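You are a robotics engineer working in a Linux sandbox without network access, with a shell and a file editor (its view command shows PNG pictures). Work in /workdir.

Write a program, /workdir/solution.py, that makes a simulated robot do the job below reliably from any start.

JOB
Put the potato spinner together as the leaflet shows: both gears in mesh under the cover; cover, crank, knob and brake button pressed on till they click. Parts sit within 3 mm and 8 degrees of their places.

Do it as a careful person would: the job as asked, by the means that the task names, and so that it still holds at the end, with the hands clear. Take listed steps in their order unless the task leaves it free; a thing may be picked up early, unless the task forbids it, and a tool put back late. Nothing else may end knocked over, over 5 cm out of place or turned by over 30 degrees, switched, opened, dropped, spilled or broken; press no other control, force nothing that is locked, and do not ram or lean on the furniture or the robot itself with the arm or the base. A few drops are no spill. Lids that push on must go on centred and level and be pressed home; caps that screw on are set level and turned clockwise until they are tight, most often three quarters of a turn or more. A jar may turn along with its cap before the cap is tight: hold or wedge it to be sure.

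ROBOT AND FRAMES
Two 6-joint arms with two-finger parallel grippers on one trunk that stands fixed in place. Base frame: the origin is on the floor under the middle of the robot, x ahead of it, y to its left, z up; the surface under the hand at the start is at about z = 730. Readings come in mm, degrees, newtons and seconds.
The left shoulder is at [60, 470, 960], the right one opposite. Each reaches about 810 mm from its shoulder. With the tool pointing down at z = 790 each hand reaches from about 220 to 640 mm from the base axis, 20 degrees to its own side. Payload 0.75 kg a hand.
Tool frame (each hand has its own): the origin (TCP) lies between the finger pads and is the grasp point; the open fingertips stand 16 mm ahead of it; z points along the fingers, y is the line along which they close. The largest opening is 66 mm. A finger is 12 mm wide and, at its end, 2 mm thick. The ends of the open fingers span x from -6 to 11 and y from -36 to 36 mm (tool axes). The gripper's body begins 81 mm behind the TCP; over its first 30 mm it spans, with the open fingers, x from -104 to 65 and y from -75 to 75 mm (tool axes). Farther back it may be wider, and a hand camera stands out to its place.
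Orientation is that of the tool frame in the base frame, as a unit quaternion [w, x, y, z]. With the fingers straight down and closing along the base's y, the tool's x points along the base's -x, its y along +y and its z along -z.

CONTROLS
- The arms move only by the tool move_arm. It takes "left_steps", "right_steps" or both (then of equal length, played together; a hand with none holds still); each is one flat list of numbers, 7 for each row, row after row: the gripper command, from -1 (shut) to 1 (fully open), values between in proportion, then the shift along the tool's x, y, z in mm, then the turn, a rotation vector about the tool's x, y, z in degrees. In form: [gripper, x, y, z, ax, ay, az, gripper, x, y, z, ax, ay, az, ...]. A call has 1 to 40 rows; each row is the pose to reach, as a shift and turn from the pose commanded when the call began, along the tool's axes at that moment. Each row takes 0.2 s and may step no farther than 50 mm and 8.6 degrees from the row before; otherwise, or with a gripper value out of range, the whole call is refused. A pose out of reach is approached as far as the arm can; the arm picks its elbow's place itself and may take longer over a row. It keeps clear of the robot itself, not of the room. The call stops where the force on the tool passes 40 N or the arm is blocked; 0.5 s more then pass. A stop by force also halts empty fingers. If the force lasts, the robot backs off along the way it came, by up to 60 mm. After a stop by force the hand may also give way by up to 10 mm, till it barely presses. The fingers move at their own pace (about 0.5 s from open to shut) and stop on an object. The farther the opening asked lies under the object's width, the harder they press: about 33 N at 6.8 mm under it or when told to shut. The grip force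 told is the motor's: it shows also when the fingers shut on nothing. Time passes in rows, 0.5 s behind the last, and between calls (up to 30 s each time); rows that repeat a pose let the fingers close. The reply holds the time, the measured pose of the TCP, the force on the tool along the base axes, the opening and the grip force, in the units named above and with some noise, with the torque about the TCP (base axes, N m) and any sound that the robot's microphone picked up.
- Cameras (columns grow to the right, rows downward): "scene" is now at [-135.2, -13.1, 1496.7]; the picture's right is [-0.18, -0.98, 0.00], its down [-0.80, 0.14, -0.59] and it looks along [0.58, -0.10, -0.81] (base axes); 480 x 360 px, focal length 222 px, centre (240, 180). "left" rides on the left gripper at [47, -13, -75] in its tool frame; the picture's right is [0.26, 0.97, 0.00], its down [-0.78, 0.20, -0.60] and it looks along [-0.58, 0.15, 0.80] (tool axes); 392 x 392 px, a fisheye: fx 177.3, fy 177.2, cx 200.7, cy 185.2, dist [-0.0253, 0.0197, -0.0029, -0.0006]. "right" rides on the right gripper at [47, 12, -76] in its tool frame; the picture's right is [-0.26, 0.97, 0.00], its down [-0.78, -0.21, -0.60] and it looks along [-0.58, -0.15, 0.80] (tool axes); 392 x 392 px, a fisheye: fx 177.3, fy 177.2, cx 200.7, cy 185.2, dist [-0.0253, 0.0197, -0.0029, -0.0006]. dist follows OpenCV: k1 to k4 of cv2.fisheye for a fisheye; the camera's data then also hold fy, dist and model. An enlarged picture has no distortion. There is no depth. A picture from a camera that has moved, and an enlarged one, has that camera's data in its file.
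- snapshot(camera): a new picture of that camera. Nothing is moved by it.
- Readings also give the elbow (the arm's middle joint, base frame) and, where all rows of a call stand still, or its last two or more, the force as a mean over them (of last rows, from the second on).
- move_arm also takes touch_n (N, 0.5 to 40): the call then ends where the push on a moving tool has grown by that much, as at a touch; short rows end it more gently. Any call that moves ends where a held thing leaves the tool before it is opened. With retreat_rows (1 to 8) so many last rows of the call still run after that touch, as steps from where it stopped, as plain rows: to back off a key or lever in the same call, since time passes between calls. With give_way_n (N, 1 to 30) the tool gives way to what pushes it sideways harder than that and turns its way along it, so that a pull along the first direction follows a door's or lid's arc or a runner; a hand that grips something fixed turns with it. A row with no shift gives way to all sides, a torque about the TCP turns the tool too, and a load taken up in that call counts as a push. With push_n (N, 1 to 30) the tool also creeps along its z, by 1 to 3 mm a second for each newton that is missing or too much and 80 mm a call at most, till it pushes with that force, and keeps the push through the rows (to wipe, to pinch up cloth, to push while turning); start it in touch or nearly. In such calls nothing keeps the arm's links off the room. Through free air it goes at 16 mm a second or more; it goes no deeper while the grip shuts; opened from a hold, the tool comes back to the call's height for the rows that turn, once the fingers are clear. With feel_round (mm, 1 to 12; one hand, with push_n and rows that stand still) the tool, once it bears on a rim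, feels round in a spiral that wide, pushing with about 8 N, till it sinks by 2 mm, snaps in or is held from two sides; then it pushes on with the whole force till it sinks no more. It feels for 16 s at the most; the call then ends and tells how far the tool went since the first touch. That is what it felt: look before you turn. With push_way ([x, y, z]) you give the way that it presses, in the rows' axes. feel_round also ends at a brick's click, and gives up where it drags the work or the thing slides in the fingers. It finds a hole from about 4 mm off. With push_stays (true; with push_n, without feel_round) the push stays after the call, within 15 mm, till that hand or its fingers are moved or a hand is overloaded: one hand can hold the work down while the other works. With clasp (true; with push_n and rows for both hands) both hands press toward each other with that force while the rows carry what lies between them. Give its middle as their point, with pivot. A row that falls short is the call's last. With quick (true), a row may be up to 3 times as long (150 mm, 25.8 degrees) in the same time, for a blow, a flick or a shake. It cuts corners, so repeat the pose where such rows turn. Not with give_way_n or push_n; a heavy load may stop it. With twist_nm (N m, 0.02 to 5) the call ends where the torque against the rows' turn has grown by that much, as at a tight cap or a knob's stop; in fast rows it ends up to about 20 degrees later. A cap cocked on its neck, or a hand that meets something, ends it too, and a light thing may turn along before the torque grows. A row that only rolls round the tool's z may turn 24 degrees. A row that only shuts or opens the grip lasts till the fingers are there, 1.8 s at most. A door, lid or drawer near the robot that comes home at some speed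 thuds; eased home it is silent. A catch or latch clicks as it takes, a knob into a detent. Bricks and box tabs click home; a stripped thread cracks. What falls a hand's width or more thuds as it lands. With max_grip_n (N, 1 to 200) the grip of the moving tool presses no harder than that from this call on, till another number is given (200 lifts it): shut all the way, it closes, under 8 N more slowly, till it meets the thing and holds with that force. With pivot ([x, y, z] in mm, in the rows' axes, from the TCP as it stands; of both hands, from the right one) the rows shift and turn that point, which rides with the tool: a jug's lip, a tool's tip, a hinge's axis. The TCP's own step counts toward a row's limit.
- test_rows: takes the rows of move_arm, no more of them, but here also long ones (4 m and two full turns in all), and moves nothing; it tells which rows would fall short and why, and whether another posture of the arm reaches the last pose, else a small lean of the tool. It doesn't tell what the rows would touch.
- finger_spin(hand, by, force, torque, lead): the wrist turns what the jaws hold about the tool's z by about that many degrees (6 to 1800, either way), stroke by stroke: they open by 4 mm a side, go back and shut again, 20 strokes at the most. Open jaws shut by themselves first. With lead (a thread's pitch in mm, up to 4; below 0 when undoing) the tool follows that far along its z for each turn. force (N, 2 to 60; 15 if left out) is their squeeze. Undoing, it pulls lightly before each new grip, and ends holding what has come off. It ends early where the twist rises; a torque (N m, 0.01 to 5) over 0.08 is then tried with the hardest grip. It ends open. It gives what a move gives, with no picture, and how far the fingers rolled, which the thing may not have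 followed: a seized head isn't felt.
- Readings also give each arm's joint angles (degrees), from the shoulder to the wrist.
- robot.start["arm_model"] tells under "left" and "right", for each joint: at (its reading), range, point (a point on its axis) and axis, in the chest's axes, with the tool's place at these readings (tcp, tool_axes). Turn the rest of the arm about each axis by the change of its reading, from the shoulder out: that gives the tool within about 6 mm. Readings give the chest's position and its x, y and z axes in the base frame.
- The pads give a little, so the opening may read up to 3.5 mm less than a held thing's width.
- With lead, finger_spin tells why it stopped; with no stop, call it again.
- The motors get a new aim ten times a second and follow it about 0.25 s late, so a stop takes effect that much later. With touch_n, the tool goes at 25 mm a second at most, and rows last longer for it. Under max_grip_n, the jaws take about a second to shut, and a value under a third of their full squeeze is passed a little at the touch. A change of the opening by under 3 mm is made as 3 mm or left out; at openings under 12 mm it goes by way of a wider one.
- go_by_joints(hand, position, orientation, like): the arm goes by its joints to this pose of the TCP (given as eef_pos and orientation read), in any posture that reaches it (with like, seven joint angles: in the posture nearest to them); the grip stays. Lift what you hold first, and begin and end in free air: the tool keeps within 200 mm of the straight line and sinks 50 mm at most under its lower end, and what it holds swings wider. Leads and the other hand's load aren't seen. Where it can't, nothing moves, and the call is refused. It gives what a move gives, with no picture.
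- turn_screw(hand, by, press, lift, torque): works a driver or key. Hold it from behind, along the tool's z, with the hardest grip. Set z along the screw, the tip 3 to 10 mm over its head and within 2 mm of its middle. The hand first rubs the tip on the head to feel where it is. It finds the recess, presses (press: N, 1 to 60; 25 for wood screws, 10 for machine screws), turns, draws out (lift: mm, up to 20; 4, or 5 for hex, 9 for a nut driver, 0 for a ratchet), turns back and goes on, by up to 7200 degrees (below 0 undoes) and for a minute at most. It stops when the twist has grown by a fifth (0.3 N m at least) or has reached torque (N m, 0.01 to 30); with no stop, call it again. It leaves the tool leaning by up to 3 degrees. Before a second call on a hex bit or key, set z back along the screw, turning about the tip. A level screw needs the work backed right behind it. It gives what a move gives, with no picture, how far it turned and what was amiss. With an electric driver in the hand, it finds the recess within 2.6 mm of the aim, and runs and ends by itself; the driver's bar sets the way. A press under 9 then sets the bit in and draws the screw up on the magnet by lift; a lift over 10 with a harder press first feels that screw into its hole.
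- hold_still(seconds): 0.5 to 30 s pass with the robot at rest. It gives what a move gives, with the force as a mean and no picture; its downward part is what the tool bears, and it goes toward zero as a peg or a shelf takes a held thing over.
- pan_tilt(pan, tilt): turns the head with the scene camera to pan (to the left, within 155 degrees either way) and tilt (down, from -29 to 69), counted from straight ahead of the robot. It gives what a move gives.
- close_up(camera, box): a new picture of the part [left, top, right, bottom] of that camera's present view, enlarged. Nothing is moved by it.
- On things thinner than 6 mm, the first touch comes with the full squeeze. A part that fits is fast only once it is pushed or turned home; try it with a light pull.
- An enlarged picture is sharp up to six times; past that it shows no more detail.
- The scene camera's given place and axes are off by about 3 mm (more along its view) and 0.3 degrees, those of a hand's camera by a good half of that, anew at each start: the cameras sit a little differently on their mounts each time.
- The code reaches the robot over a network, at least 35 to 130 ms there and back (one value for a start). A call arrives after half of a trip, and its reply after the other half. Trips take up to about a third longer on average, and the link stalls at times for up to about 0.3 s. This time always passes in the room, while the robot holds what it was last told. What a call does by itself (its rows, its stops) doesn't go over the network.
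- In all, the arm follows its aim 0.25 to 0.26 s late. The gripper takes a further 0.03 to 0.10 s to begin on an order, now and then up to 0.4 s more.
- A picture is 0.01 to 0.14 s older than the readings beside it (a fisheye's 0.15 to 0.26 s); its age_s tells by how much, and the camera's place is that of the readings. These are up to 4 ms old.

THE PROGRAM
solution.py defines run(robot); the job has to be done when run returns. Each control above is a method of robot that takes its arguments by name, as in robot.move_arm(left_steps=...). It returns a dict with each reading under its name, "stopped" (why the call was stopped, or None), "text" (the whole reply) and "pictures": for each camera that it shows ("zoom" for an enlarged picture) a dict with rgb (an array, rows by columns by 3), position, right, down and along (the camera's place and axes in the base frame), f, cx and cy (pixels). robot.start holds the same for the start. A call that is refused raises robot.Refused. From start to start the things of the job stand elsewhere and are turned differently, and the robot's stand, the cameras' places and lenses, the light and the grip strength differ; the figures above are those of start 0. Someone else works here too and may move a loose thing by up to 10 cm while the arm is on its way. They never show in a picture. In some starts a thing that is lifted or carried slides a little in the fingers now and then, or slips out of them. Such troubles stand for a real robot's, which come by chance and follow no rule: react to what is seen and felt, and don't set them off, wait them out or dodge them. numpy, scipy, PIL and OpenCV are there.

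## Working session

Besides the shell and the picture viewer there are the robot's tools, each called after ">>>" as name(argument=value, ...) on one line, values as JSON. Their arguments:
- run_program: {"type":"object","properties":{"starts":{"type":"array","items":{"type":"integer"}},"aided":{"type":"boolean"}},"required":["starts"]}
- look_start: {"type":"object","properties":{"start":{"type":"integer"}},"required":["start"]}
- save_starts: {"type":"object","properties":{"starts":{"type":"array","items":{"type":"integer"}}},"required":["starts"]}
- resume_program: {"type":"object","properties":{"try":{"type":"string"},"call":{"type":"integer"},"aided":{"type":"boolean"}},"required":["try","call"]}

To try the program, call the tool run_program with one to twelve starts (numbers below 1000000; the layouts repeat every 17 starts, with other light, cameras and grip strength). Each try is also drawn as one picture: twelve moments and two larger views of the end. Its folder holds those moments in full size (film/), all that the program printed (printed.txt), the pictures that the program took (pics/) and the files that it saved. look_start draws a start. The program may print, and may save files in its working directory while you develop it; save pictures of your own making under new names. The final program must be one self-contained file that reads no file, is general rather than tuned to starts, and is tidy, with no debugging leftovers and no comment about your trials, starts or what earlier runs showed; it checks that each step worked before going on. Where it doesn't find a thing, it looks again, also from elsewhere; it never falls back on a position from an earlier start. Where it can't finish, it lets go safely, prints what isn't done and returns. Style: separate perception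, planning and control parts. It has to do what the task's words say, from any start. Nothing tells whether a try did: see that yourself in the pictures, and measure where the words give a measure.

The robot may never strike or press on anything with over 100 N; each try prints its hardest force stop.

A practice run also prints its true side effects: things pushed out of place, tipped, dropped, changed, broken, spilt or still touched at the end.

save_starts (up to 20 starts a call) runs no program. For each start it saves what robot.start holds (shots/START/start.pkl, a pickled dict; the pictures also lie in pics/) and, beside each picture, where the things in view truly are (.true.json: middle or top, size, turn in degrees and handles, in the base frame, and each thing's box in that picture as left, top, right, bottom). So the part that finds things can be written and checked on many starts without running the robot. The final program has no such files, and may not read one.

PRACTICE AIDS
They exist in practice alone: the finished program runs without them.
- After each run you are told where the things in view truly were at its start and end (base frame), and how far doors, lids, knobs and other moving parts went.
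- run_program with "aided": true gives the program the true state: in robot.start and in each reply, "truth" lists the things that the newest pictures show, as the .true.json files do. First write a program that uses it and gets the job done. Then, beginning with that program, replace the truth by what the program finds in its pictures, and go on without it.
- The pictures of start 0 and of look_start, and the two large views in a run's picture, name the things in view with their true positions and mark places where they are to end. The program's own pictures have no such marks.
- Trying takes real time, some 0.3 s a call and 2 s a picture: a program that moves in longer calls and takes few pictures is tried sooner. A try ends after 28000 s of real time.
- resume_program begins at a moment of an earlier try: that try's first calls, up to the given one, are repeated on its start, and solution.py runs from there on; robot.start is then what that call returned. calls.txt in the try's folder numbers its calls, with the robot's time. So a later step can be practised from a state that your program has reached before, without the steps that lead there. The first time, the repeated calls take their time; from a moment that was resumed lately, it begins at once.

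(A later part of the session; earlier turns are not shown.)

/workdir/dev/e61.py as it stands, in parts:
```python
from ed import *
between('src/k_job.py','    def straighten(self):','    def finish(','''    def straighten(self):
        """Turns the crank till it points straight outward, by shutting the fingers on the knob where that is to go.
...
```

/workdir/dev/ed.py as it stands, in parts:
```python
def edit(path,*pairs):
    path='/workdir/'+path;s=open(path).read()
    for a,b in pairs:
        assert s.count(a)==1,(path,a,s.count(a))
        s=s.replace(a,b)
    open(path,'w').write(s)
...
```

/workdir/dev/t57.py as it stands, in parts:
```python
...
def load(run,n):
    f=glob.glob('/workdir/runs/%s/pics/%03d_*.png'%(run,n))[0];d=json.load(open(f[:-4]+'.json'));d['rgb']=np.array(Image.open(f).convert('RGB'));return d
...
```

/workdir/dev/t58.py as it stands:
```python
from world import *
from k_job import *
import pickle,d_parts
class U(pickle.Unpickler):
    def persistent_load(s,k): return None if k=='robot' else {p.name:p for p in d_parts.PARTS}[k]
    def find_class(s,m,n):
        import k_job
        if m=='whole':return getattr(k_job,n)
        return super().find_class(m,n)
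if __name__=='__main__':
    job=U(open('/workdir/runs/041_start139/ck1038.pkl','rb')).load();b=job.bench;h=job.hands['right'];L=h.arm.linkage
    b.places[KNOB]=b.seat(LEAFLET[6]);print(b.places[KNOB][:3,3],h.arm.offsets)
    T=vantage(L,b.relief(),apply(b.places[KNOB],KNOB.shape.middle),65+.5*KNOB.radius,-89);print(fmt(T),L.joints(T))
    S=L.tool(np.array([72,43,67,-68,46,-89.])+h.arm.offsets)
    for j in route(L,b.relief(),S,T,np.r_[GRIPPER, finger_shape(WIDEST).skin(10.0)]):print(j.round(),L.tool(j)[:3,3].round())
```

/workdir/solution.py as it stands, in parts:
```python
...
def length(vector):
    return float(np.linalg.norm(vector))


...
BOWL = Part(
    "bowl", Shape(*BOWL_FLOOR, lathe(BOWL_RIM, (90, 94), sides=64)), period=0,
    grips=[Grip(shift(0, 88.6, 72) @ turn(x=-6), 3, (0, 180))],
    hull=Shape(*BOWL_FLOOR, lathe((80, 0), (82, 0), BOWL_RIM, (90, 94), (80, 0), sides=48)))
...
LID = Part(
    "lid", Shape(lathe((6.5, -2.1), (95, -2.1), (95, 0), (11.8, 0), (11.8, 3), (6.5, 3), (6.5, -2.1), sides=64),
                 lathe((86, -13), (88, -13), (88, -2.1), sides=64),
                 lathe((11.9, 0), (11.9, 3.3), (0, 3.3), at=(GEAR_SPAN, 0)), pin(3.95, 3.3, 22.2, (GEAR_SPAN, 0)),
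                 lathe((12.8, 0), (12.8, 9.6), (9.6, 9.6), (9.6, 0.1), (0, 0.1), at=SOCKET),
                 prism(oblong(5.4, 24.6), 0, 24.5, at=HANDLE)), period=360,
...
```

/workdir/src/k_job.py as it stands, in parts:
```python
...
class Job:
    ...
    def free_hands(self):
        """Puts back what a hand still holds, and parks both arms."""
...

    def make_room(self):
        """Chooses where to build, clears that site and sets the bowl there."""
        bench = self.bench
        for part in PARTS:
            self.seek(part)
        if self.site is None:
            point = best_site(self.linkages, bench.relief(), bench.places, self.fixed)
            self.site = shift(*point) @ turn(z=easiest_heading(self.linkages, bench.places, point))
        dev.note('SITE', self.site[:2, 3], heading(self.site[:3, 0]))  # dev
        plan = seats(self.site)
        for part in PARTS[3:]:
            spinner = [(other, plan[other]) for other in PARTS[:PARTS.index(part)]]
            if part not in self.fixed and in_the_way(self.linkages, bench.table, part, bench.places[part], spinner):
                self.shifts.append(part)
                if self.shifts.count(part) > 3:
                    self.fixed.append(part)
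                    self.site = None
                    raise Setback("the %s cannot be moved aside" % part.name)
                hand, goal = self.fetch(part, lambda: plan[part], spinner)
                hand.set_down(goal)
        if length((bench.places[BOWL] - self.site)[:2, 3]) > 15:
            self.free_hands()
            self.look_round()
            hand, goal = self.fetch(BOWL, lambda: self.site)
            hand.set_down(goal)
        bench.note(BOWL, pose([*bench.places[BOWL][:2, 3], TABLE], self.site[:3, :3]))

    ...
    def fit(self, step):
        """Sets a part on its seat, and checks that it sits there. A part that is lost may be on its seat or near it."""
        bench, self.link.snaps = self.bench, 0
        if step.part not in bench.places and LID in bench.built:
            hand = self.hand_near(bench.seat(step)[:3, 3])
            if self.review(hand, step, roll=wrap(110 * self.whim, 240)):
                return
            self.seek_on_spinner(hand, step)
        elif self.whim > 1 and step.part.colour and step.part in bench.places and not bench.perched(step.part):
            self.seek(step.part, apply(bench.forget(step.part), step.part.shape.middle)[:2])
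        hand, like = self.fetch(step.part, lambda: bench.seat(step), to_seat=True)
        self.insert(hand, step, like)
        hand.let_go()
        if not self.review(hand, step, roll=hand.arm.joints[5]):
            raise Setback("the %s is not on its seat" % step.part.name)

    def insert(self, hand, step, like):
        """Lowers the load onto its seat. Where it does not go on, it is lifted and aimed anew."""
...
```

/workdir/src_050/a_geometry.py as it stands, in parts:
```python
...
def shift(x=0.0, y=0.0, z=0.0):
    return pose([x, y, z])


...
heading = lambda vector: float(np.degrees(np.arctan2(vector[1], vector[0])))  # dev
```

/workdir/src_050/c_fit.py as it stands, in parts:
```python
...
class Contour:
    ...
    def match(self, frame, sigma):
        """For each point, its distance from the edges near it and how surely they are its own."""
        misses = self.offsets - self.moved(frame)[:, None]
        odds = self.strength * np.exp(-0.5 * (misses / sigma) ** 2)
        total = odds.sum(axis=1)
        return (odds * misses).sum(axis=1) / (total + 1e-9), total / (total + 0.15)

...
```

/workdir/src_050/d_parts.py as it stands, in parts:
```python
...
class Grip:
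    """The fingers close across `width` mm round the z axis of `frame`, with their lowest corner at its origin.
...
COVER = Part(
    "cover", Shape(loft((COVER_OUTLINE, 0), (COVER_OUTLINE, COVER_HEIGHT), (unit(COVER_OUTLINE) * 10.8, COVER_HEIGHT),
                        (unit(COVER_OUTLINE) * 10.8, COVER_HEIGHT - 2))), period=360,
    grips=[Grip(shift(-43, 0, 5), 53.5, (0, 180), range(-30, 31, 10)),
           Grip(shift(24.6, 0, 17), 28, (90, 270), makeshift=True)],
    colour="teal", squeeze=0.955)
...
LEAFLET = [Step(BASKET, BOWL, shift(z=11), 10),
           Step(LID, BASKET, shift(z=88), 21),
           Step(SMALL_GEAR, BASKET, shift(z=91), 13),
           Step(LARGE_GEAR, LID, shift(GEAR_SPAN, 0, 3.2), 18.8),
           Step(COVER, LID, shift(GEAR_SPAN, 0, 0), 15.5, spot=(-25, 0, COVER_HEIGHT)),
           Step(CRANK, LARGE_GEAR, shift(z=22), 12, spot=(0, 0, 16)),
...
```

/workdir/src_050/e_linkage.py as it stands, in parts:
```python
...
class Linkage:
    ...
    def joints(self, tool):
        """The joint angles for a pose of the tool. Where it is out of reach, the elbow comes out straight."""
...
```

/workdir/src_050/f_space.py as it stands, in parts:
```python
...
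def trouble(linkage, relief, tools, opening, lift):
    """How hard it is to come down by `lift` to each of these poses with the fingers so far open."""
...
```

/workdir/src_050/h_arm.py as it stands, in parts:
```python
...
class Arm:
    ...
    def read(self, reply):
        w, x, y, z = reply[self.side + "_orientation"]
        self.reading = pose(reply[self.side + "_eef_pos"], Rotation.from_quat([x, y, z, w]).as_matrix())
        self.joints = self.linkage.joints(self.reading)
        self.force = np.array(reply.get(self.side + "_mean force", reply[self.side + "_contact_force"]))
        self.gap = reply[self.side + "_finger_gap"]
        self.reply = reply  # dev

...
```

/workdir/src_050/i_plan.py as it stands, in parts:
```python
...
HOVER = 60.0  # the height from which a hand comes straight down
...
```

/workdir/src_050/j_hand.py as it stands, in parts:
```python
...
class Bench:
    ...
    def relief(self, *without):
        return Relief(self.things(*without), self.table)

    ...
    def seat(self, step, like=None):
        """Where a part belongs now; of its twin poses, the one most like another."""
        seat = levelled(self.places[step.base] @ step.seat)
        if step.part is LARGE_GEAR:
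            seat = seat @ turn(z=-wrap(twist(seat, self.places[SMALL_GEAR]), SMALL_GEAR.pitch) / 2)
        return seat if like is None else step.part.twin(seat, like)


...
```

```bash
cd /workdir; cat src/f_space.py; grep -h STRAIGHTEN runs/050_*/out.txt | cut -c1-200
```

```text
from d_parts import *
from e_linkage import *
# ============================================================================
# Planning: free space, postures and paths
# ============================================================================

GRIPPER = Shape(prism(oblong(32, 75), -100, -72, at=(-3, 0)), prism(oblong(14, 30), -95, -70, at=(52, 0)),
                prism(oblong(38, 28), -140, -90, at=(-72, 0)), prism(oblong(36, 40), -215, -100)).skin(15.0)
MAP_CELL, MAP_CORNER, MAP_SIZE = 2.0, np.array([0.0, -760.0]), (460, 760)
CLUTTER = 70.0  # how high unknown things beside the kit are taken to stand


def cells_of(points):
    cells = np.round((np.asarray(points)[..., :2] - MAP_CORNER) / MAP_CELL).astype(np.int32)
    return np.clip(cells, 0, np.array(MAP_SIZE, np.int32) - 1)


def disc(radius):
    return cv2.getStructuringElement(cv2.MORPH_ELLIPSE, (2 * int(radius / MAP_CELL) + 1,) * 2)


def depths(mask):
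    return cv2.distanceTransform(np.uint8(mask), cv2.DIST_L2, 3) * MAP_CELL


class Table:
    """The area that is known to be table with nothing on it but the kit, and how high the unknown may stand round it.
    What hides the table from the `eye` may hang nearer to it. `snags` are poses in which the tool has met something."""

    def __init__(self, kit, bare, eye):
        hull = np.zeros(MAP_SIZE, np.uint8)
        cv2.fillConvexPoly(hull, cv2.convexHull(cells_of(kit))[:, 0, ::-1], 1)
        self.area, self.snags = hull.copy(), []
        self.area[tuple(cells_of(bare).T)] = 1
        self.area = cv2.morphologyEx(self.area, cv2.MORPH_CLOSE, np.ones((3, 3)))
        self.area = cv2.morphologyEx(self.area, cv2.MORPH_OPEN, disc(36)) | hull
        nearer = 0.75 * CLUTTER / (eye[2] - TABLE)
        drawn_in = np.c_[(1 - nearer) * np.eye(2), nearer * (eye[:2] - MAP_CORNER)[::-1] / MAP_CELL]
        free = self.area & cv2.warpAffine(self.area, drawn_in, MAP_SIZE[::-1], flags=cv2.INTER_NEAREST) | hull
        behind = np.cumsum(hull, axis=0) >= np.maximum(hull.sum(axis=0), 1)
        outside = depths(1 - free)
        beside = cv2.dilate(np.minimum(4 * outside, CLUTTER) * ~behind, disc(12))
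        self.unknown = TABLE + np.maximum(beside, np.minimum(3 * outside, 280) * behind)


class Relief:
    """A map of how high some things, pairs of a part and its pose, stand on the table."""

    def __init__(self, things, table):
        heights = np.full(MAP_SIZE, TABLE, np.float32)
        triangles = np.concatenate([np.zeros((0, 3, 3))] + [apply(frame, part.hull.triangles)
                                                            for part, frame in things])
        tops, corners = triangles[:, :, 2].max(axis=1), np.ascontiguousarray(cells_of(triangles)[..., ::-1])
        for index in np.argsort(tops):
            cv2.fillConvexPoly(heights, corners[index], float(tops[index]))
        heights[:int(PLATFORM_EDGE / MAP_CELL)] = PLATFORM_TOP
        self.table, self.bare = table, heights
        self.near, self.wide = cv2.dilate(heights, disc(5)), cv2.dilate(heights, disc(14))
        self.doubtful = np.maximum(cv2.dilate(self.wide, disc(12)), table.unknown)

    def room(self, points):
        """How far points are from the nearest thing."""
        return depths(self.bare <= TABLE)[tuple(cells_of(points).T)]

    def inset(self, points):
        """How far points are inside the area that is known to be table."""
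        return depths(self.table.area)[tuple(cells_of(points).T)]

    def clearance(self, heights, tools, points):
        """For each pose of the tool, how far the lowest of the points that ride with it is above a map."""
        lowest = []
        for some in np.array_split(tools, 1 + len(tools) // 100):
            moved = points @ np.swapaxes(some[:, :3, :3], 1, 2) + some[:, None, :3, 3]
            cells = cells_of(moved)
            lowest.append((moved[..., 2] - heights[cells[..., 0], cells[..., 1]]).min(axis=1))
        return np.concatenate(lowest)


def strain(linkage, tools):
    """How awkward poses are for an arm; infinite where it cannot take them."""
    waist, shoulder, elbow, forearm, pitch, roll = np.moveaxis(linkage.joints(tools), -1, 0)
    cost = 0.0
    for angle, least, easy, high, most in ((waist, -120, -100, 100, 120), (shoulder, -70, -40, 55, 66),
                                           (elbow, 36, 60, 150, 170), (forearm, -150, -80, 80, 150),
                                           (pitch, 20, 40, 105, 120), (roll, -166, -140, 140, 166)):
        excess = np.maximum(0, np.maximum((easy - angle) / (easy - least), (angle - high) / (most - high)))
        cost = cost + np.where(excess > 1, np.inf, 2 * excess ** 2)
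    return cost


def raised(tools, height):
    return shift(z=height) @ tools


def trouble(linkage, relief, tools, opening, lift):
    """How hard it is to come down by `lift` to each of these poses with the fingers so far open."""
    cost = np.maximum(strain(linkage, tools), strain(linkage, raised(tools, lift)))
    cost += (np.degrees(np.arccos(np.clip(-tools[..., 2, 2], -1, 1))) / 28) ** 2
    cost[np.abs(tools[..., 2, 1]) > 0.15] = np.inf
    open_to = cost < 12
    cost[~open_to] = np.inf
    if relief is None or not open_to.any():
        return cost
    tools, fingers = tools[open_to], finger_shape(opening).skin(7.0)
    upper = np.r_[GRIPPER, fingers[fingers[:, 2] < -25]]
    blocked = relief.clearance(relief.near, tools, np.r_[GRIPPER, fingers]) < -2
    tight = np.clip(8 - relief.clearance(relief.wide, tools, GRIPPER), 0, 12) / 3
    doubt = np.clip(15 - relief.clearance(relief.doubtful, tools, upper), 0, 45) / 15
    doubt += np.clip(-relief.clearance(relief.table.unknown, tools, GRIPPER), 0, 30) / 8
    for snag in relief.table.snags:
        near = np.linalg.norm(tools[:, :3, 3] - snag[:3, 3], axis=1) < 35
        doubt += near * 4 * np.exp(16 * (tools[:, :3, 2] @ snag[:3, 2] - 1))
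    cost[open_to] += np.where(blocked, np.inf, tight + doubt)
    return cost


def within_reach(linkage, tool):
    """The pose, drawn in toward the shoulder as far as is needed to keep the elbow bent."""
    x, y, z = tool[:3, 3] - linkage.hand * tool[:3, 2] - linkage.shoulder
    share = min(1.0, np.sqrt(max(0.0, (0.97 * (linkage.upper + linkage.fore)) ** 2 - z * z)) / np.hypot(x, y))
    return shift(x * (share - 1), y * (share - 1)) @ tool


def route(linkage, relief, start, goal, riders):
    """Joint angles that lead from one pose up, over the things and down to another."""
    def climb(tool, height):
        steps = np.linspace(0, max(0.0, height - tool[2, 3]), 5)
        above = [within_reach(linkage, raised(tool, step)) for step in steps if step > 0]
        return [linkage.joints(each) for each in (tool, *above)]

    for height in min(start[2, 3], goal[2, 3]) + np.arange(0, 330, 20):
        up, down = climb(start, height), climb(goal, height)[::-1]
        tools = linkage.tool(np.linspace(up[-1], down[0], 24))
        if relief.clearance(relief.doubtful, tools, riders).min() > 22 or height > 1030:
            break
    return up[1:] + down
STRAIGHTEN left -2.1 lead 0.0 lid [389, -9] y70 t0 z816 | crank [414, 54] y67 t2 z852
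STRAIGHTEN left -1.8 lead 0.0 lid [389, -9] y70 t0 z816 | crank [413, 54] y67 t2 z852
STRAIGHTEN left 0.6 lead -1.4 lid [389, -9] y70 t0 z816 | crank [412, 54] y70 t2 z852
STRAIGHTEN left 15.4 lead 0.0 lid [354, 52] y69 t0 z816 | crank [372, 117] y85 t2 z852
STRAIGHTEN left 4.6 lead 0.0 lid [354, 52] y69 t0 z816 | crank [377, 115] y74 t2 z852
STRAIGHTEN left 2.0 lead 0.0 lid [354, 52] y68 t0 z816 | crank [378, 115] y71 t2 z852
STRAIGHTEN left -0.7 lead 1.6 lid [354, 52] y68 t0 z816 | crank [378, 115] y71 t2 z852
STRAIGHTEN left 0.9 lead 0.0 lid [413, 7] y-4 t0 z816 | crank [480, 3] y-1 t2 z852
STRAIGHTEN left 1.6 lead 0.0 lid [342, 47] y42 t0 z816 | crank [392, 92] y44 t2 z852
STRAIGHTEN left -0.4 lead 0.0 lid [342, 47] y42 t0 z816 | crank [392, 92] y41 t2 z852
STRAIGHTEN right 7.5 lead 0.0 lid [378, -33] y160 t0 z816 | crank [313, -13] y167 t2 z852
STRAIGHTEN right 2.2 lead 0.0 lid [378, -33] y160 t0 z816 | crank [314, -11] y163 t2 z852
STRAIGHTEN right 0.1 lead 1.7 lid [378, -33] y160 t0 z816 | crank [314, -11] y162 t2 z852
STRAIGHTEN left 0.8 lead 0.0 lid [401, -3] y69 t0 z816 | crank [425, 60] y70 t2 z852
STRAIGHTEN left 2.7 lead 0.0 lid [395, 77] y20 t0 z816 | crank [458, 102] y23 t2 z852
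STRAIGHTEN left 0.5 lead 0.0 lid [395, 77] y20 t0 z816 | crank [458, 101] y21 t2 z852
STRAIGHTEN left 1.9 lead 0.0 lid [390, 40] y48 t0 z816 | crank [434, 91] y50 t2 z852
STRAIGHTEN left 1.1 lead 0.0 lid [390, 40] y48 t0 z816 | crank [434, 91] y50 t2 z852
STRAIGHTEN left -1.0 lead 0.0 lid [325, 65] y40 t0 z816 | crank [378, 107] y39 t2 z852
STRAIGHTEN right 6.4 lead 0.0 lid [450, 7] y-89 t0 z816 | crank [454, -61] y-81 t2 z852
STRAIGHTEN right 0.7 lead 0.0 lid [450, 7] y-89 t0 z816 | crank [452, -61] y-87 t2 z852
STRAIGHTEN right 2.2 lead 0.0 lid [394, 19] y-120 t0 z816 | crank [361, -40] y-118 t2 z852
STRAIGHTEN right 1.2 lead 0.0 lid [394, 19] y-120 t0 z816 | crank [360, -40] y-119 t2 z852
```

```bash
cd /workdir; ls runs/050_start253/*.pkl; cat > dev/t61.py <<'EOF'
from t58 import *
import d_parts
job=U(open('/workdir/runs/050_start253/ck428.pkl','rb')).load();b=job.bench
goal=b.seat(LEAFLET[4]);print(goal[:3,3],heading(goal[:3,0]))
rel=b.relief(COVER)
for side,L in job.linkages.items():
    g=Grip(shift(-43,0,5),53.5,(0,180),range(-50,51,10))
    for name,f in (('goal',goal),('src',b.places[COVER])):
        c=trouble(L,rel,f@g.holds,g.opening,HOVER)
        c0=trouble(L,None,f@g.holds,g.opening,HOVER)
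        print(side,name,c.round(1),'\n   free',c0.round(1))
    print(np.round([L.joints(goal@h) for h in g.holds]))
    print(np.round([ (goal@h)[:3,2] for h in g.holds],2))
EOF
cd dev; python t61.py
```

```text
runs/050_start253/ck201.pkl
runs/050_start253/ck280.pkl
runs/050_start253/ck351.pkl
runs/050_start253/ck428.pkl
runs/050_start253/trace.pkl
[529.28  49.25 829.  ] 98.87370900977666
left goal [4.4 2.9 inf inf inf inf inf inf inf inf inf inf inf inf inf inf inf inf inf inf 2.9 4.2] 
   free [3.2 2.3 inf inf inf inf inf inf inf inf inf inf inf inf inf inf inf inf inf inf 2.4 3.2]
left src [inf inf inf inf inf inf inf inf inf inf inf inf 2.1 1.2 0.5 0.1 0.1 2.  inf inf inf inf] 
   free [inf inf inf inf inf inf inf inf inf inf inf 3.6 2.1 1.2 0.5 0.1 0.1 2.  inf inf inf inf]
[[ -34.   51.   64.  -57.   42.  -96.]
 [ -36.   53.   55.  -38.   48. -115.]
 [ -38.   58.   41.  -23.   60. -129.]
 [ -40.   71.   11.  -13.   82. -139.]
 [ -42.   71.   11.   -6.   90. -141.]
 [ -44.   71.   11.    0.   98. -143.]
 [ -46.   72.   11.    6.  105. -144.]
 [ -48.   72.   11.   12.  113. -143.]
 [ -49.   74.   11.   18.  120. -142.]
 [ -50.   76.   11.   24.  126. -140.]
 [ -51.   77.   11.   31.  133. -137.]
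 [ -51.   78.   11.   31.  133.   43.]
 [ -50.   76.   11.   24.  126.   39.]
 [ -49.   74.   11.   18.  120.   37.]
 [ -48.   73.   11.   12.  113.   36.]
 [ -46.   72.   11.    6.  105.   36.]
 [ -44.   71.   11.   -0.   98.   37.]
 [ -42.   71.   11.   -6.   90.   38.]
 [ -40.   71.   11.  -13.   82.   41.]
 [ -38.   59.   39.  -23.   61.   50.]
 [ -36.   53.   54.  -37.   49.   64.]
 [ -34.   51.   63.  -57.   42.   83.]]
[[ 0.12 -0.76 -0.64]
 [ 0.1  -0.64 -0.77]
 [ 0.08 -0.49 -0.87]
 [ 0.05 -0.34 -0.94]
 [ 0.03 -0.17 -0.98]
 [-0.    0.   -1.  ]
 [-0.03  0.17 -0.98]
 [-0.05  0.34 -0.94]
 [-0.08  0.49 -0.87]
 [-0.1   0.64 -0.77]
 [-0.12  0.76 -0.64]
 [-0.12  0.76 -0.64]
 [-0.1   0.64 -0.77]
 [-0.08  0.49 -0.87]
 [-0.05  0.34 -0.94]
 [-0.03  0.17 -0.98]
 [ 0.   -0.   -1.  ]
 [ 0.03 -0.17 -0.98]
 [ 0.05 -0.34 -0.94]
 [ 0.08 -0.49 -0.87]
 [ 0.1  -0.64 -0.77]
 [ 0.12 -0.76 -0.64]]
right goal [inf inf inf inf inf inf inf inf inf inf inf inf inf inf inf inf inf inf inf inf inf inf] 
   free [inf inf inf inf inf inf inf inf inf inf inf inf inf inf inf inf inf inf inf inf inf inf]
right src [inf inf inf inf inf inf inf inf inf inf inf inf inf inf inf inf inf inf inf inf inf inf] 
   free [inf inf inf inf inf inf inf inf inf inf inf inf inf inf inf inf inf inf inf inf inf inf]
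[[ 55.  78.  11. -40. 124. -57.]
 [ 53.  76.  11. -32. 119. -55.]
 [ 52.  74.  11. -24. 114. -53.]
 [ 50.  73.  11. -16. 109. -53.]
 [ 48.  72.  11.  -8. 103. -53.]
 [ 45.  71.  11.   0.  98. -54.]
 [ 43.  71.  11.   8.  92. -56.]
 [ 40.  72.  11.  17.  87. -58.]
 [ 37.  73.  11.  26.  82. -62.]
 [ 35.  75.  11.  36.  77. -67.]
 [ 32.  66.  34.  50.  66. -82.]
 [ 32.  65.  35.  51.  65.  97.]
 [ 35.  71.  18.  37.  74. 110.]
 [ 37.  73.  11.  26.  82. 118.]
 [ 40.  72.  11.  17.  87. 121.]
 [ 42.  71.  11.   8.  92. 124.]
 [ 45.  71.  11.  -0.  98. 126.]
 [ 47.  72.  11.  -8. 103. 127.]
 [ 50.  72.  11. -16. 109. 127.]
 [ 52.  74.  11. -24. 114. 126.]
 [ 53.  75.  11. -32. 120. 125.]
 [ 55.  77.  11. -40. 124. 122.]]
[[ 0.12 -0.76 -0.64]
 [ 0.1  -0.64 -0.77]
 [ 0.08 -0.49 -0.87]
 [ 0.05 -0.34 -0.94]
 [ 0.03 -0.17 -0.98]
 [-0.    0.   -1.  ]
 [-0.03  0.17 -0.98]
 [-0.05  0.34 -0.94]
 [-0.08  0.49 -0.87]
 [-0.1   0.64 -0.77]
 [-0.12  0.76 -0.64]
 [-0.12  0.76 -0.64]
 [-0.1   0.64 -0.77]
 [-0.08  0.49 -0.87]
 [-0.05  0.34 -0.94]
 [-0.03  0.17 -0.98]
 [ 0.   -0.   -1.  ]
 [ 0.03 -0.17 -0.98]
 [ 0.05 -0.34 -0.94]
 [ 0.08 -0.49 -0.87]
 [ 0.1  -0.64 -0.77]
 [ 0.12 -0.76 -0.64]]
```

```bash
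cd /workdir; grep -H "is not where it was" runs/0[3-5]*/out.txt runs/0[3-5]*/printed.txt 2>/dev/null | cut -c1-110 | sed 's/||.*//' | sort -u | head -60; cat src/j_hand.py
```

```text
runs/030_start3/out.txt:SETBACK 116 the large gear is not where it was 
runs/030_start3/printed.txt:Setback: the large gear is not where it was.
runs/031_start15/out.txt:SETBACK 25 the large gear is not where it was 
runs/031_start15/printed.txt:Setback: the large gear is not where it was.
runs/031_start23/out.txt:SETBACK 25 the large gear is not where it was 
runs/031_start23/printed.txt:Setback: the large gear is not where it was.
runs/031_start25/out.txt:SETBACK 342 the small gear is not where it was 
runs/031_start25/printed.txt:Setback: the small gear is not where it was.
runs/031_start26/out.txt:SETBACK 30 the bowl is not where it was 
runs/031_start26/printed.txt:Setback: the bowl is not where it was.
runs/031_start27/out.txt:SETBACK 337 the basket is not where it was 
runs/031_start27/printed.txt:Setback: the basket is not where it was.
runs/031_start29/out.txt:SETBACK 170 the bowl is not where it was 
runs/031_start29/printed.txt:Setback: the bowl is not where it was.
runs/031_start38/out.txt:SETBACK 681 the crank is not where it was 
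runs/031_start38/out.txt:SETBACK 724 the crank is not where it was 
runs/031_start38/out.txt:SETBACK 845 the crank is not where it was 
runs/031_start38/printed.txt:Setback: the crank is not where it was.
runs/031_start39/out.txt:SETBACK 258 the bowl is not where it was 
runs/031_start39/printed.txt:Setback: the bowl is not where it was.
runs/033_start102/out.txt:SETBACK 662 the crank is not where it was 
runs/033_start102/printed.txt:Setback: the crank is not where it was.
runs/033_start104/out.txt:SETBACK 523 the crank is not where it was 
runs/033_start104/printed.txt:Setback: the crank is not where it was.
runs/033_start107/out.txt:SETBACK 450 the lid is not where it was 
runs/033_start107/out.txt:SETBACK 472 the lid is not where it was 
runs/033_start107/printed.txt:Setback: the lid is not where it was.
runs/033_start111/out.txt:SETBACK 431 the small gear is not where it was 
runs/033_start111/printed.txt:Setback: the small gear is not where it was.
runs/033_start112/out.txt:SETBACK 24 the large gear is not where it was 
runs/033_start112/printed.txt:Setback: the large gear is not where it was.
runs/037_start114/out.txt:SETBACK 333 the small gear is not where it was 
runs/037_start114/printed.txt:Setback: the small gear is not where it was.
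runs/037_start116/out.txt:SETBACK 30 the bowl is not where it was 
runs/037_start116/printed.txt:Setback: the bowl is not where it was.
runs/037_start118/out.txt:SETBACK 33 the bowl is not where it was 
runs/037_start118/printed.txt:Setback: the bowl is not where it was.
runs/037_start125/out.txt:SETBACK 524 the cover is not where it was 
runs/037_start125/printed.txt:Setback: the cover is not where it was.
runs/038_start128/out.txt:SETBACK 24 the large gear is not where it was 
runs/038_start128/printed.txt:Setback: the large gear is not where it was.
runs/038_start129/out.txt:SETBACK 690 the small gear is not where it was 
runs/038_start129/out.txt:SETBACK 721 the small gear is not where it was 
runs/038_start129/out.txt:SETBACK 789 the small gear is not where it was 
runs/038_start129/out.txt:SETBACK 856 the small gear is not where it was 
runs/038_start129/out.txt:SETBACK 888 the small gear is not where it was 
runs/038_start129/printed.txt:Giving up: the small gear is not where it was.
runs/038_start129/printed.txt:Setback: the small gear is not where it was.
runs/038_start131/out.txt:SETBACK 1162 the brake button is not where it was 
runs/038_start131/printed.txt:Setback: the brake button is not where it was.
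runs/038_start134/out.txt:SETBACK 31 the bowl is not where it was 
runs/038_start134/printed.txt:Setback: the bowl is not where it was.
runs/041_start136/out.txt:SETBACK 31 the bowl is not where it was 
runs/041_start136/printed.txt:Setback: the bowl is not where it was.
runs/041_start137/out.txt:SETBACK 132 the knob is not where it was 
runs/041_start137/printed.txt:Setback: the knob is not where it was.
runs/042_start201/printed.txt:Setback: the knob is not where it was.
runs/042_start208/printed.txt:Setback: the large gear is not where it was.
runs/042_start210/printed.txt:Setback: the bowl is not where it was.
runs/043_start114/out.txt:SETBACK 333 the small gear is not where it was 
from g_survey import *
from h_arm import *
from i_plan import *
# ============================================================================
# Perception: what is known of the things on the table
# ============================================================================


class Bench:
    """`places` are as last seen. `anchors` are where things rest on the level, for the cameras to learn from."""

    def __init__(self):
        self.places, self.anchors, self.built, self.table = {}, {}, [BOWL], None

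    @property
    def top(self):
        """The part by which the spinner, as far as it is built, is best seen."""
        return self.built[:3][-1]

    def note(self, part, frame, spread=40.0):
        """The part has come to rest at a new place, which is known within `spread` mm."""
        self.refine(part, frame)
        if not self.perched(part):
            self.anchors[part] = frame, spread

    def refine(self, part, frame):
        if part in self.built and part in self.places:
            change = frame @ inverse(self.places[part])
            self.places.update({other: change @ self.places[other] for other in self.built})
        self.places[part] = frame

    def forget(self, part):
        self.anchors.pop(part, None)
        return self.places.pop(part, None)

    def perched(self, part):
        return part not in self.built and self.places[part][2, 3] > TABLE + 50

    def things(self, *without):
        return [(part, frame) for part, frame in self.places.items() if part not in without]

    def relief(self, *without):
        return Relief(self.things(*without), self.table)

    def others(self, *without):
        return [(part.shape, frame) for part, frame in self.things(*without) if part is not BOWL]

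    def group(self, part):
        return self.built if part in self.built else [part]

    def whole(self, part):
        """The part with what shows of all that is built together with it, as one thing."""
        if part not in self.built[1:]:
            return part
        lofts = {other: other.shape.lofts for other in self.built}
        if LID in lofts:
            lofts.update({BOWL: (), BASKET: SPINDLE.lofts})
        if COVER in lofts:
            lofts.update({BASKET: (), SMALL_GEAR: (), LARGE_GEAR: GEAR_POST})
        return self.joined(part, lofts)

    def joined(self, part, lofts):
        """One thing, with the frame of a part, from the lofts of several."""
        into = inverse(self.places[part])
        shape = Shape(*[apply(into @ self.places[other], rings) for other in lofts for rings in lofts[other]])
        return Part(part.name, shape, part.period, [], rests=[seats(np.eye(4))[part]])

    def seat(self, step, like=None):
        """Where a part belongs now; of its twin poses, the one most like another."""
        seat = levelled(self.places[step.base] @ step.seat)
        if step.part is LARGE_GEAR:
            seat = seat @ turn(z=-wrap(twist(seat, self.places[SMALL_GEAR]), SMALL_GEAR.pitch) / 2)
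        return seat if like is None else step.part.twin(seat, like)


# ============================================================================
# Control: a hand, which is an arm with its camera and what it holds
# ============================================================================

LOCKED = 0.45  # the least score of a fit that counts as having found its thing


class Hand:
    def __init__(self, link, side, bench):
        self.arm, self.bench = Arm(link, side), bench
        self.camera = HandCamera(self.arm)
        self.load, self.grasp, self.source = None, None, None

    @property
    def carried(self):
        return self.arm.tool @ self.grasp

    def goal(self, frame, height=0.0):
        """The tool's pose that has the load so far above a pose."""
        return raised(frame, height) @ inverse(self.grasp)

    def travel(self, tool):
        riders = np.r_[GRIPPER, finger_shape(WIDEST).skin(10.0)]
        if self.load:
            riders = np.r_[riders, apply(self.grasp, self.load.skin)]
        else:
            self.arm.opening = WIDEST
        if not self.arm.follow(route(self.arm.linkage, self.bench.relief(), self.arm.tool, tool, riders)):
            self.check_load()
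            raise Setback("the arm met something on its way")
        if length(self.arm.miss(tool)[:3]) > 45:
            raise Setback("the arm fell short")

    def park(self):
        shoulder = self.arm.linkage.shoulder
        home = shift(*shoulder) @ shift(260, 20 * np.sign(shoulder[1]), 70) @ DOWN
        if length(self.arm.miss(home)[:3]) > 30:
            self.travel(home)

    def locate(self, thing, frame, others, radius, twists, lean=0.0):
        """The fit of a thing that stands within `radius` mm and `twists` degrees of a pose, and may `lean` a little."""
        doubt, round_ = self.camera.doubt, thing.looks_round(frame)
        angles = [0] if round_ else sorted(np.arange(-twists, twists + 1, 6), key=abs)
        guesses = [nudged(frame, np.r_[np.zeros(5), angle]) for angle in angles]
        points = np.concatenate([apply(guess, thing.shape.points) for guess in guesses])
        view = self.camera.close_up(points, radius + 3 * doubt + 2)
        others = others + ([(self.load.shape, self.carried)] if self.load else [])
        prior = leeway(radius + 2, 2 * doubt, doubt + lean, 0.1 if round_ else min(twists / 2 + 3, 10))
        fit = search(view, thing.shape, guesses, radius + 3 * doubt, prior, others)
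        found = polished(fit, thing.shape, frame, prior, others).frame
        fit = Fit(view, thing.shape, keyed(view, thing, found, others) if twists else found, prior, others, reach=4)
        if thing.colour:
            fit.score *= min(1.0, 0.6 + colour_share(fit, thing, apply(fit.frame, thing.skin), others))
        dev.located(self, thing, frame, view, fit, others)  # dev
        return fit

    def sight(self, part, radius=4.0, twists=0.0):
        """Finds a part, with all that is built together with it, near its known place. Returns how far off it was."""
        bench, frame = self.bench, self.bench.places[part]
        thing = bench.whole(part)
        fit = self.locate(thing, frame, bench.others(*bench.group(part)), radius, twists)
        if fit.score < LOCKED:
            if part not in bench.built:
                bench.forget(part)
            raise Setback("the %s is not where it was" % part.name)
        found = fit.frame
        if part in bench.anchors:
            anchor, doubt = bench.anchors[part][0], self.camera.doubt
            turned = abs(twist(anchor, found)) > 10 + doubt or angle_between(found[2, :3], anchor[2, :3]) > 20
            if turned or length((found - anchor)[:2, 3]) > 8 + 4 * doubt:
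                bench.anchors[part] = thing.resting(found), 40.0
            found = self.camera.learn(fit, *bench.anchors[part]) @ found
            dev.learnt(self, found)  # dev
        bench.refine(part, found)
        return difference(found, frame)

    def sight_turn(self, part):
        """Looks at a part that turns freely on its seat for which way it points. Tells whether it was made out."""
        bench, frame = self.bench, self.bench.places[part]
        lofts = {part: {BASKET: BASKET.key.lofts, LARGE_GEAR: GEAR_POST}.get(part, part.shape.lofts)}
        if part is CRANK and KNOB in bench.built:
            lofts[KNOB] = KNOB.shape.lofts
        for twists in (12, 180) if part is CRANK else (12,) if part is COVER else (45,):
            fit = self.locate(bench.joined(part, lofts), frame, bench.others(*lofts), 3, twists, 2.5 * (KNOB in lofts))
            if fit.score > LOCKED + 0.1 and length((fit.frame - frame)[:2, 3]) < 5:
                change = frame @ turn(z=wrap(twist(frame, fit.frame), part.period)) @ inverse(frame)
                bench.places.update({each: change @ bench.places[each] for each in lofts})
                return True
        return False

    def sight_base(self, part):
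        """Finds the spinner, with all that bears on where a part belongs."""
        built = self.bench.built
        self.sight(self.bench.top, 8, 6)
        if part is SMALL_GEAR:
            self.sight_turn(BASKET)
        if part in (CRANK, KNOB, BUTTON):
            self.sight_turn(COVER)
        if part in (CRANK, KNOB) and not self.sight_turn(CRANK if CRANK in built else LARGE_GEAR):
            raise Setback("the seat of the %s cannot be made out" % part.name)

    def sight_load(self, radius=2.0):
        """Finds how the part sits in the fingers, unless they hide it. Returns how far it has slid in them."""
        self.check_load()
        part, frame, others = self.load, self.carried, self.bench.others()
        view = self.camera.close_up(apply(frame, part.shape.points), radius + 6)
        if view.hidden(apply(frame, part.skin)).mean() > 0.85:
            return 0.0
        prior = leeway(radius + 1, radius + 1, radius, radius + 1 if part.period else 0.2, frame[:3, 2])
        fit = best_of(search(view, shape, [frame], radius, prior, others, level=False) for shape in part.held)
        if fit.score < 0.7:
            wide = search_in_grip(view, part.held[-1], self.arm.tool, frame, prior / 4, others)
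            fit = wide if wide.score > fit.score + 0.04 else fit
        dev.held(self, view, fit)  # dev
        if fit.score < LOCKED:
            raise Setback("the %s has slipped in the fingers" % part.name)
        self.grasp = self.arm.tip = inverse(self.arm.tool) @ fit.frame
        pinched = apply(self.arm.tool, FINGERTIP)
        return length(apply(fit.frame @ inverse(frame), pinched) - pinched)

    def check_load(self):
        if self.load and self.arm.gap < 1.2:
            name = self.load.name
            self.load, self.arm.tip = None, shift(*FINGERTIP)
            raise Setback("the %s has fallen out of the fingers" % name)

    def pick(self, part, move):
        """Takes a part. Tells whether it stood as the move expects; if not, it is left there."""
        arm, bench = self.arm, self.bench
        twin = inverse(bench.places[part]) @ move.source
        self.travel(raised(move.source @ move.hold, HOVER))
        change = self.sight(part, 12, 12)
        if length(change[:2]) > 12 or length(change[3:]) > 10:
            return False
        arm.opening = move.grip.opening
        arm.lower(raised(bench.places[part] @ twin @ move.hold, 22), tolerance=1.0)
        self.sight(part)
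        tool = bench.places[part] @ twin @ move.hold
        arm.lower(tool)
        dev.note('   down', difference(tool, arm.tool).round(1), arm.force.round(0))  # dev
        miss = arm.miss(tool)
        if max(length(miss[:2]), -miss[2]) > 4.5:
            bench.table.snags.append(tool)
            raise Setback("the fingers do not get round the %s" % part.name)
        arm.ease()
        arm.grip(0)
        dev.note('   gap', arm.gap)  # dev
        if not max(1.2, move.grip.width - 5.5) < arm.gap < move.grip.width + 6:
            arm.grip(move.grip.opening)
            bench.table.snags.append(tool)
            raise Setback("the fingers have no proper hold on the %s" % part.name)
        self.load, self.source = part, bench.forget(part) @ twin
        self.grasp = inverse(arm.tool) @ self.source
        arm.rise(20)
        if self.sight_load() > 10:
            raise Setback("the %s has slid too far in the fingers" % part.name)
        return True

    def let_go(self):
        """Opens the fingers and lifts them clear. Returns where the load was left."""
        frame = self.carried
        self.arm.ease()
        self.arm.grip(self.arm.gap + 15)
        self.load, self.arm.tip = None, shift(*FINGERTIP)
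        self.arm.rise(35)
        return frame

    def set_down(self, frame, looking=True):
        """Sets the load down on the table."""
        part = self.load
        self.travel(self.goal(frame, 30))
        if looking:
            self.sight_load()
        self.arm.lower(self.goal(frame, 8), tolerance=2.0)
        self.arm.touch_down(self.goal(frame), 2.0)
        self.check_load()
        self.bench.note(part, settled(self.let_go(), frame))
```

```bash
cd /workdir; python - <<'EOF'
import glob,re,numpy as np
for f in sorted(glob.glob('runs/0[3-4]*/out.txt')):
    L=open(f).read().splitlines()
    for i,l in enumerate(L):
        m=re.match(r'MOVE cover (\w+) (\w+) w54 \S+ \[.*?\] tilt \[(.*?)\]',l)
        if m:
            t=np.hypot(*map(float,m[3].split()))
            if t>34:
                nxt=[x for x in L[i+1:i+40] if x.startswith('   gap') or x.startswith('SETBACK')][:2]
                print(f.split('/')[1],m[1],m[2],round(t),[x[:50] for x in nxt])
EOF
grep -v "^      " runs/033_start107/out.txt | grep -n "SETBACK\|SITE\|REVIEW" | cut -c1-260; grep "SETBACK\|SITE\|REVIEW" runs/031_start27/out.txt | cut -c1-200 | head -5
```

```text
30:SITE [440.  10.] -90.00000000000001
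45:SETBACK 133 the crank has fallen out of the fingers || bowl [596, 103] y-89 t0 z730 | basket [615, 367] y-10 t0 z730 | lid [654, -156] y-90 t0 z730 | small gear [414, -150] y76 t0 z730 | large gear [524, 236] y89 t0 z730 | cover [454, 336] y100 t0 z730 | cr
48:SITE [440.  10.] -90.00000000000001
63:SETBACK 221 the crank has fallen out of the fingers || bowl [596, 103] y-89 t0 z730 | basket [615, 367] y-10 t0 z730 | lid [654, -156] y-90 t0 z730 | small gear [414, -150] y76 t0 z730 | large gear [524, 236] y89 t0 z730 | cover [454, 336] y100 t0 z730 | cr
69:SITE [440.  10.] -90.00000000000001
98:   REVIEW basket [ 0.   0.   1.6  0.4  0.5 -0. ] bowl [442, 6] y-143 t0 z730 | basket [442, 5] y-91 t0 z741
105:SETBACK 450 the lid is not where it was || bowl [442, 6] y-143 t0 z730 | basket [442, 5] y-91 t0 z741 | lid [654, -156] y-90 t0 z730 | small gear [414, -150] y76 t0 z730 | large gear [524, 236] y89 t0 z730 | cover [454, 336] y100 t0 z730 | crank [449, 176]
112:SETBACK 472 the lid is not where it was || bowl [442, 6] y-143 t0 z730 | basket [442, 5] y-91 t0 z741 | lid [654, -156] y-90 t0 z730 | small gear [414, -150] y76 t0 z730 | large gear [524, 236] y89 t0 z730 | cover [454, 336] y100 t0 z730 | crank [449, 176]
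127:   REVIEW lid [ 0.   0.  -3.1 -0.1  0.1  0. ] bowl [442, 6] y-143 t0 z730 | basket [442, 6] y-91 t0 z741 | lid [442, 6] y-91 t0 z816
144:   REVIEW small gear [-1.9 -1.4  4.  -0.3  0.4  0.2] bowl [442, 6] y-143 t0 z730 | basket [442, 6] y-91 t0 z740 | lid [443, 7] y-91 t0 z816 | small gear [442, 6] y-1 t0 z832
163:   REVIEW large gear [ -1.    0.1   2.1   0.2  -0.1 -10.7] bowl [438, 2] y-138 t0 z730 | basket [439, 1] y-70 t0 z741 | lid [439, 0] y-82 t0 z816 | small gear [439, 1] y26 t0 z832 | large gear [446, -44] y-2 t0 z832
180:   REVIEW cover [-0.6 -0.1  0.9 -0.2  0.5 -3.1] bowl [438, 2] y-138 t0 z730 | basket [439, 1] y-70 t0 z741 | lid [439, 0] y-82 t0 z816 | small gear [439, 1] y26 t0 z832 | large gear [446, -45] y-2 t0 z832 | cover [444, -29] y-85 t0 z830
196:SETBACK 864 the crank has fallen out of the fingers || bowl [438, 2] y-138 t0 z730 | basket [439, 1] y-70 t0 z741 | lid [438, 0] y-81 t0 z816 | small gear [439, 1] y25 t0 z832 | large gear [445, -45] y-2 t0 z832 | cover [444, -30] y-84 t0 z829 | crank [445
214:   REVIEW crank [-0.2 -0.   1.8  0.3 -1.2 -0.9] bowl [438, 2] y-138 t0 z730 | basket [439, 1] y-70 t0 z741 | lid [438, 0] y-81 t0 z816 | small gear [439, 1] y25 t0 z832 | large gear [446, -45] y-2 t0 z832 | cover [444, -30] y-84 t0 z829 | crank [445, -66] 
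239:   REVIEW knob [-1.   0.3  4.7  1.2 -0.5 -0. ] bowl [438, 2] y-138 t0 z730 | basket [439, 2] y-70 t1 z740 | lid [439, 3] y-81 t0 z816 | small gear [439, 2] y25 t0 z832 | large gear [446, -42] y0 t2 z831 | cover [444, -27] y-83 t0 z829 | crank [446, -64] y-
269:   REVIEW brake button [ 0.4  0.2  1.9 -0.6 -0.4  0. ] bowl [438, 2] y-138 t0 z730 | basket [439, 2] y-70 t0 z740 | lid [440, 2] y-81 t0 z816 | small gear [439, 2] y21 t0 z832 | large gear [447, -43] y6 t2 z831 | cover [445, -27] y-83 t0 z829 | crank [449,
SITE [390.  40.] 110.0
SETBACK 337 the basket is not where it was || bowl [388, 39] y-40 t0 z730 | basket [596, 401] y179 t0 z730 | lid [541, -123] y93 t0 z730 | small gear [342, -142] y-140 t0 z730 | large gear [421, 239] 
   REVIEW basket [ 0.   0.   2.  -0.5  0.4  0. ] bowl [388, 39] y-40 t0 z730 | basket [388, 39] y21 t0 z741
   REVIEW lid [ 0.   0.  -0.9  0.2 -0.1  0. ] bowl [388, 39] y-40 t0 z730 | basket [388, 39] y21 t0 z741 | lid [389, 40] y110 t0 z816
   REVIEW small gear [-2.1  0.1  3.2 -0.   0.2  0. ] bowl [388, 39] y-40 t0 z730 | basket [388, 39] y21 t0 z740 | lid [389, 40] y111 t0 z816 | small gear [389, 40] y-160 t0 z832
```

```bash
cd /workdir; grep -h "^MOVE cover" runs/04[17]*/out.txt | head -3; python - <<'EOF'
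import glob,re,numpy as np
for f in sorted(glob.glob('runs/0[3-4]*/out.txt')):
    L=open(f).read().splitlines()
    for i,l in enumerate(L):
        m=re.match(r'MOVE cover (\w+) (\w+) w5\d.*?tilt \[(.*?)\]',l)
        if m:
            t=np.hypot(*map(float,m[3].split()))
            if t>32:
                nxt=[x for x in L[i+1:i+40] if x.startswith('   gap') or x.startswith('SETBACK')][:2]
                print(f.split('/')[1],m[1],m[2],round(t),[x[:50] for x in nxt])
EOF
```

```text
MOVE cover left stop w53 4.4 [314.2 208.5 750.8] tilt [ 0.1 -0.1] yaw 146.3 > [401. 180. 751.] tilt [-0.  0.] yaw -0.0
MOVE cover left final w53 1.8 [407.8 180.2 751.6] tilt [-19.6  -0.1] yaw -179.8 > [440.5 -13.  850.6] tilt [  0.2 -19.6] yaw -89.3
MOVE cover left stop w28 5.5 [247.7 391.1 764.2] tilt [-19.7   2.5] yaw 171.2 > [375.  350.4 763.6] tilt [ 5.1 18.9] yaw 75.0
047_start172 left final 37 ['   gap 60.7', 'SETBACK 660 the fingers have no proper hold on the']
```

```bash
cd /workdir; cat dev/ed.py | head -30; python - <<'EOF'
import sys; sys.path.insert(0,'dev')
from ed import *
edit('src/k_job.py',
('''        if length((bench.places[BOWL] - self.site)[:2, 3]) > 15:
            self.free_hands()
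''','''        if not self.on_site(15):
            self.free_hands()
'''),
('''    def make_room(self):
''','''    def on_site(self, within):
        return self.site is not None and length((self.bench.places[BOWL] - self.site)[:2, 3]) <= within

    def make_room(self):
'''),
('''        bench, self.link.snaps = self.bench, 0
        if step.part not in bench.places and LID in bench.built:
''','''        bench, self.link.snaps = self.bench, 0
        if step.base is BOWL and not self.on_site(25):
            self.make_room()
        if step.part not in bench.places and LID in bench.built:
'''))
EOF
python dev/build.py && python dev/lint.py | grep -v ^unused; diff solution.py dev/final_049.py
```

```text
def edit(path,*pairs):
    path='/workdir/'+path;s=open(path).read()
    for a,b in pairs:
        assert s.count(a)==1,(path,a,s.count(a))
        s=s.replace(a,b)
    open(path,'w').write(s)
def between(path,a,b,new):
    path='/workdir/'+path;s=open(path).read();i=s.index(a);j=s.index(b,i) if b else len(s)
    open(path,'w').write(s[:i]+new+s[j:])
undefined self top
attrs never read []
long [] False 2065
900,901c900
<     radius = 12 + part.radius / (2 if part.colour else 4)
<     fit = search(view, part.shape, guesses, radius, prior, others, tries=12 if perched else 6)
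---
>     fit = search(view, part.shape, guesses, 12 + part.radius / 4, prior, others, tries=12 if perched else 6)
1698d1696
< CRANK_PUSH = 15.0  # the most degrees by which the fingers turn the crank at one go
1858,1860d1855
<     def on_site(self, within):
<         return self.site is not None and length((self.bench.places[BOWL] - self.site)[:2, 3]) <= within
< 
1880c1875
<         if not self.on_site(15):
---
>         if length((bench.places[BOWL] - self.site)[:2, 3]) > 15:
1892,1893d1886
<         if step.base is BOWL and not self.on_site(25):
<             self.make_room()
2008,2010c2001,2002
<         """Turns the crank till it points straight outward, by shutting the fingers on the knob where that is to go.
<         What one push leaves undone is added to the next as a `lead`."""
<         bench, lead, last = self.bench, 0.0, np.inf
---
>         """Turns the crank till it points straight outward, by shutting the fingers on the knob where that is to go."""
>         bench, last = self.bench, np.inf
2013,2015c2005,2007
<             crank = bench.places[CRANK]
<             angle = np.clip(twist(bench.places[LID], crank) + lead, -CRANK_PUSH, CRANK_PUSH)
<             return levelled(crank) @ turn(z=-angle) @ inverse(crank) @ bench.places[KNOB]
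---
>             angle = twist(bench.places[LID], bench.places[CRANK])
>             hub = levelled(bench.places[CRANK])
>             return angle, hub @ turn(z=-np.clip(angle, -15, 15)) @ inverse(bench.places[CRANK]) @ bench.places[KNOB]
2017,2018c2009,2010
<         for push in range(16):
<             costs = {side: trouble(linkage, bench.relief(KNOB), aim() @ STRADDLE.holds, WIDEST, HOVER)
---
>         while True:
>             costs = {side: trouble(linkage, bench.relief(KNOB), aim()[1] @ STRADDLE.holds, WIDEST, HOVER)
2022c2014
<             hand.travel(raised(aim() @ hold, 40))
---
>             hand.travel(raised(aim()[1] @ hold, 40))
2024,2025c2016,2017
<             angle = twist(bench.places[LID], bench.places[CRANK])
<             self.straight = abs(angle) < 1.5 + push / 5
---
>             angle, knob = aim()
>             self.straight = abs(angle) < 2 or last - 0.5 < abs(angle) < 4
2028,2032c2020,2021
<             if np.isinf(costs[side].min()):
<                 break
<             if abs(last) < CRANK_PUSH:
<                 lead = np.clip(lead + 0.8 * angle, -6, 6)
<             knob, last = aim(), angle
---
>             if abs(angle) > last - 0.5 or np.isinf(costs[side].min()):
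>                 raise Setback("the crank does not turn outward")
2039c2028
<         raise Setback("the crank does not turn outward")
---
>             last = abs(angle)
```

```bash
cd /workdir; python - <<'EOF'
import sys; sys.path.insert(0,'dev')
from ed import *
edit('src/k_job.py',
('''        return self.site is not None and length((self.bench.places[BOWL] - self.site)[:2, 3]) <= within
''','''        bowl = self.bench.places.get(BOWL)
        return bowl is not None and self.site is not None and length((bowl - self.site)[:2, 3]) <= within
'''))
EOF
python dev/build.py && python dev/lint.py | grep -v ^unused; cp solution.py dev/final_051.py; cp -r src src_051; cat dev/t56.py; (cd dev; timeout 500 python t56.py 2>&1 | tail -5)
```

```text
undefined self top
attrs never read []
long [] False 2066
from fake import *
import importlib.util
sp=importlib.util.spec_from_file_location('sol','/workdir/solution.py');S=importlib.util.module_from_spec(sp);sp.loader.exec_module(S)
f=Fake(18);f.Refused=KeyError
j=S.Job(f);j.look_round();print([(p.name,F[:3,3].round()) for p,F in j.bench.places.items()],j.bench.table.unknown.dtype,j.bench.table.unknown.max())
r=j.bench.relief();print(S.best_site(j.linkages,r,j.bench.places,j.fixed))
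m=S.next_move(j.linkages,S.COVER,j.bench.places[S.COVER],S.shift(450,0,829),j.bench.relief(S.COVER));print(m.side,m.final)
[('lid', array([ 420., -134.,  743.])), ('basket', array([471., 395., 730.])), ('bowl', array([473., 133., 730.])), ('cover', array([251., 425., 730.])), ('large gear', array([273., 269., 730.])), ('knob', array([290.,  74., 741.])), ('brake button', array([240., -71., 730.])), ('crank', array([ 257., -181.,  730.]))] float32 1010.0
[340.  70. 730.]
left False
```

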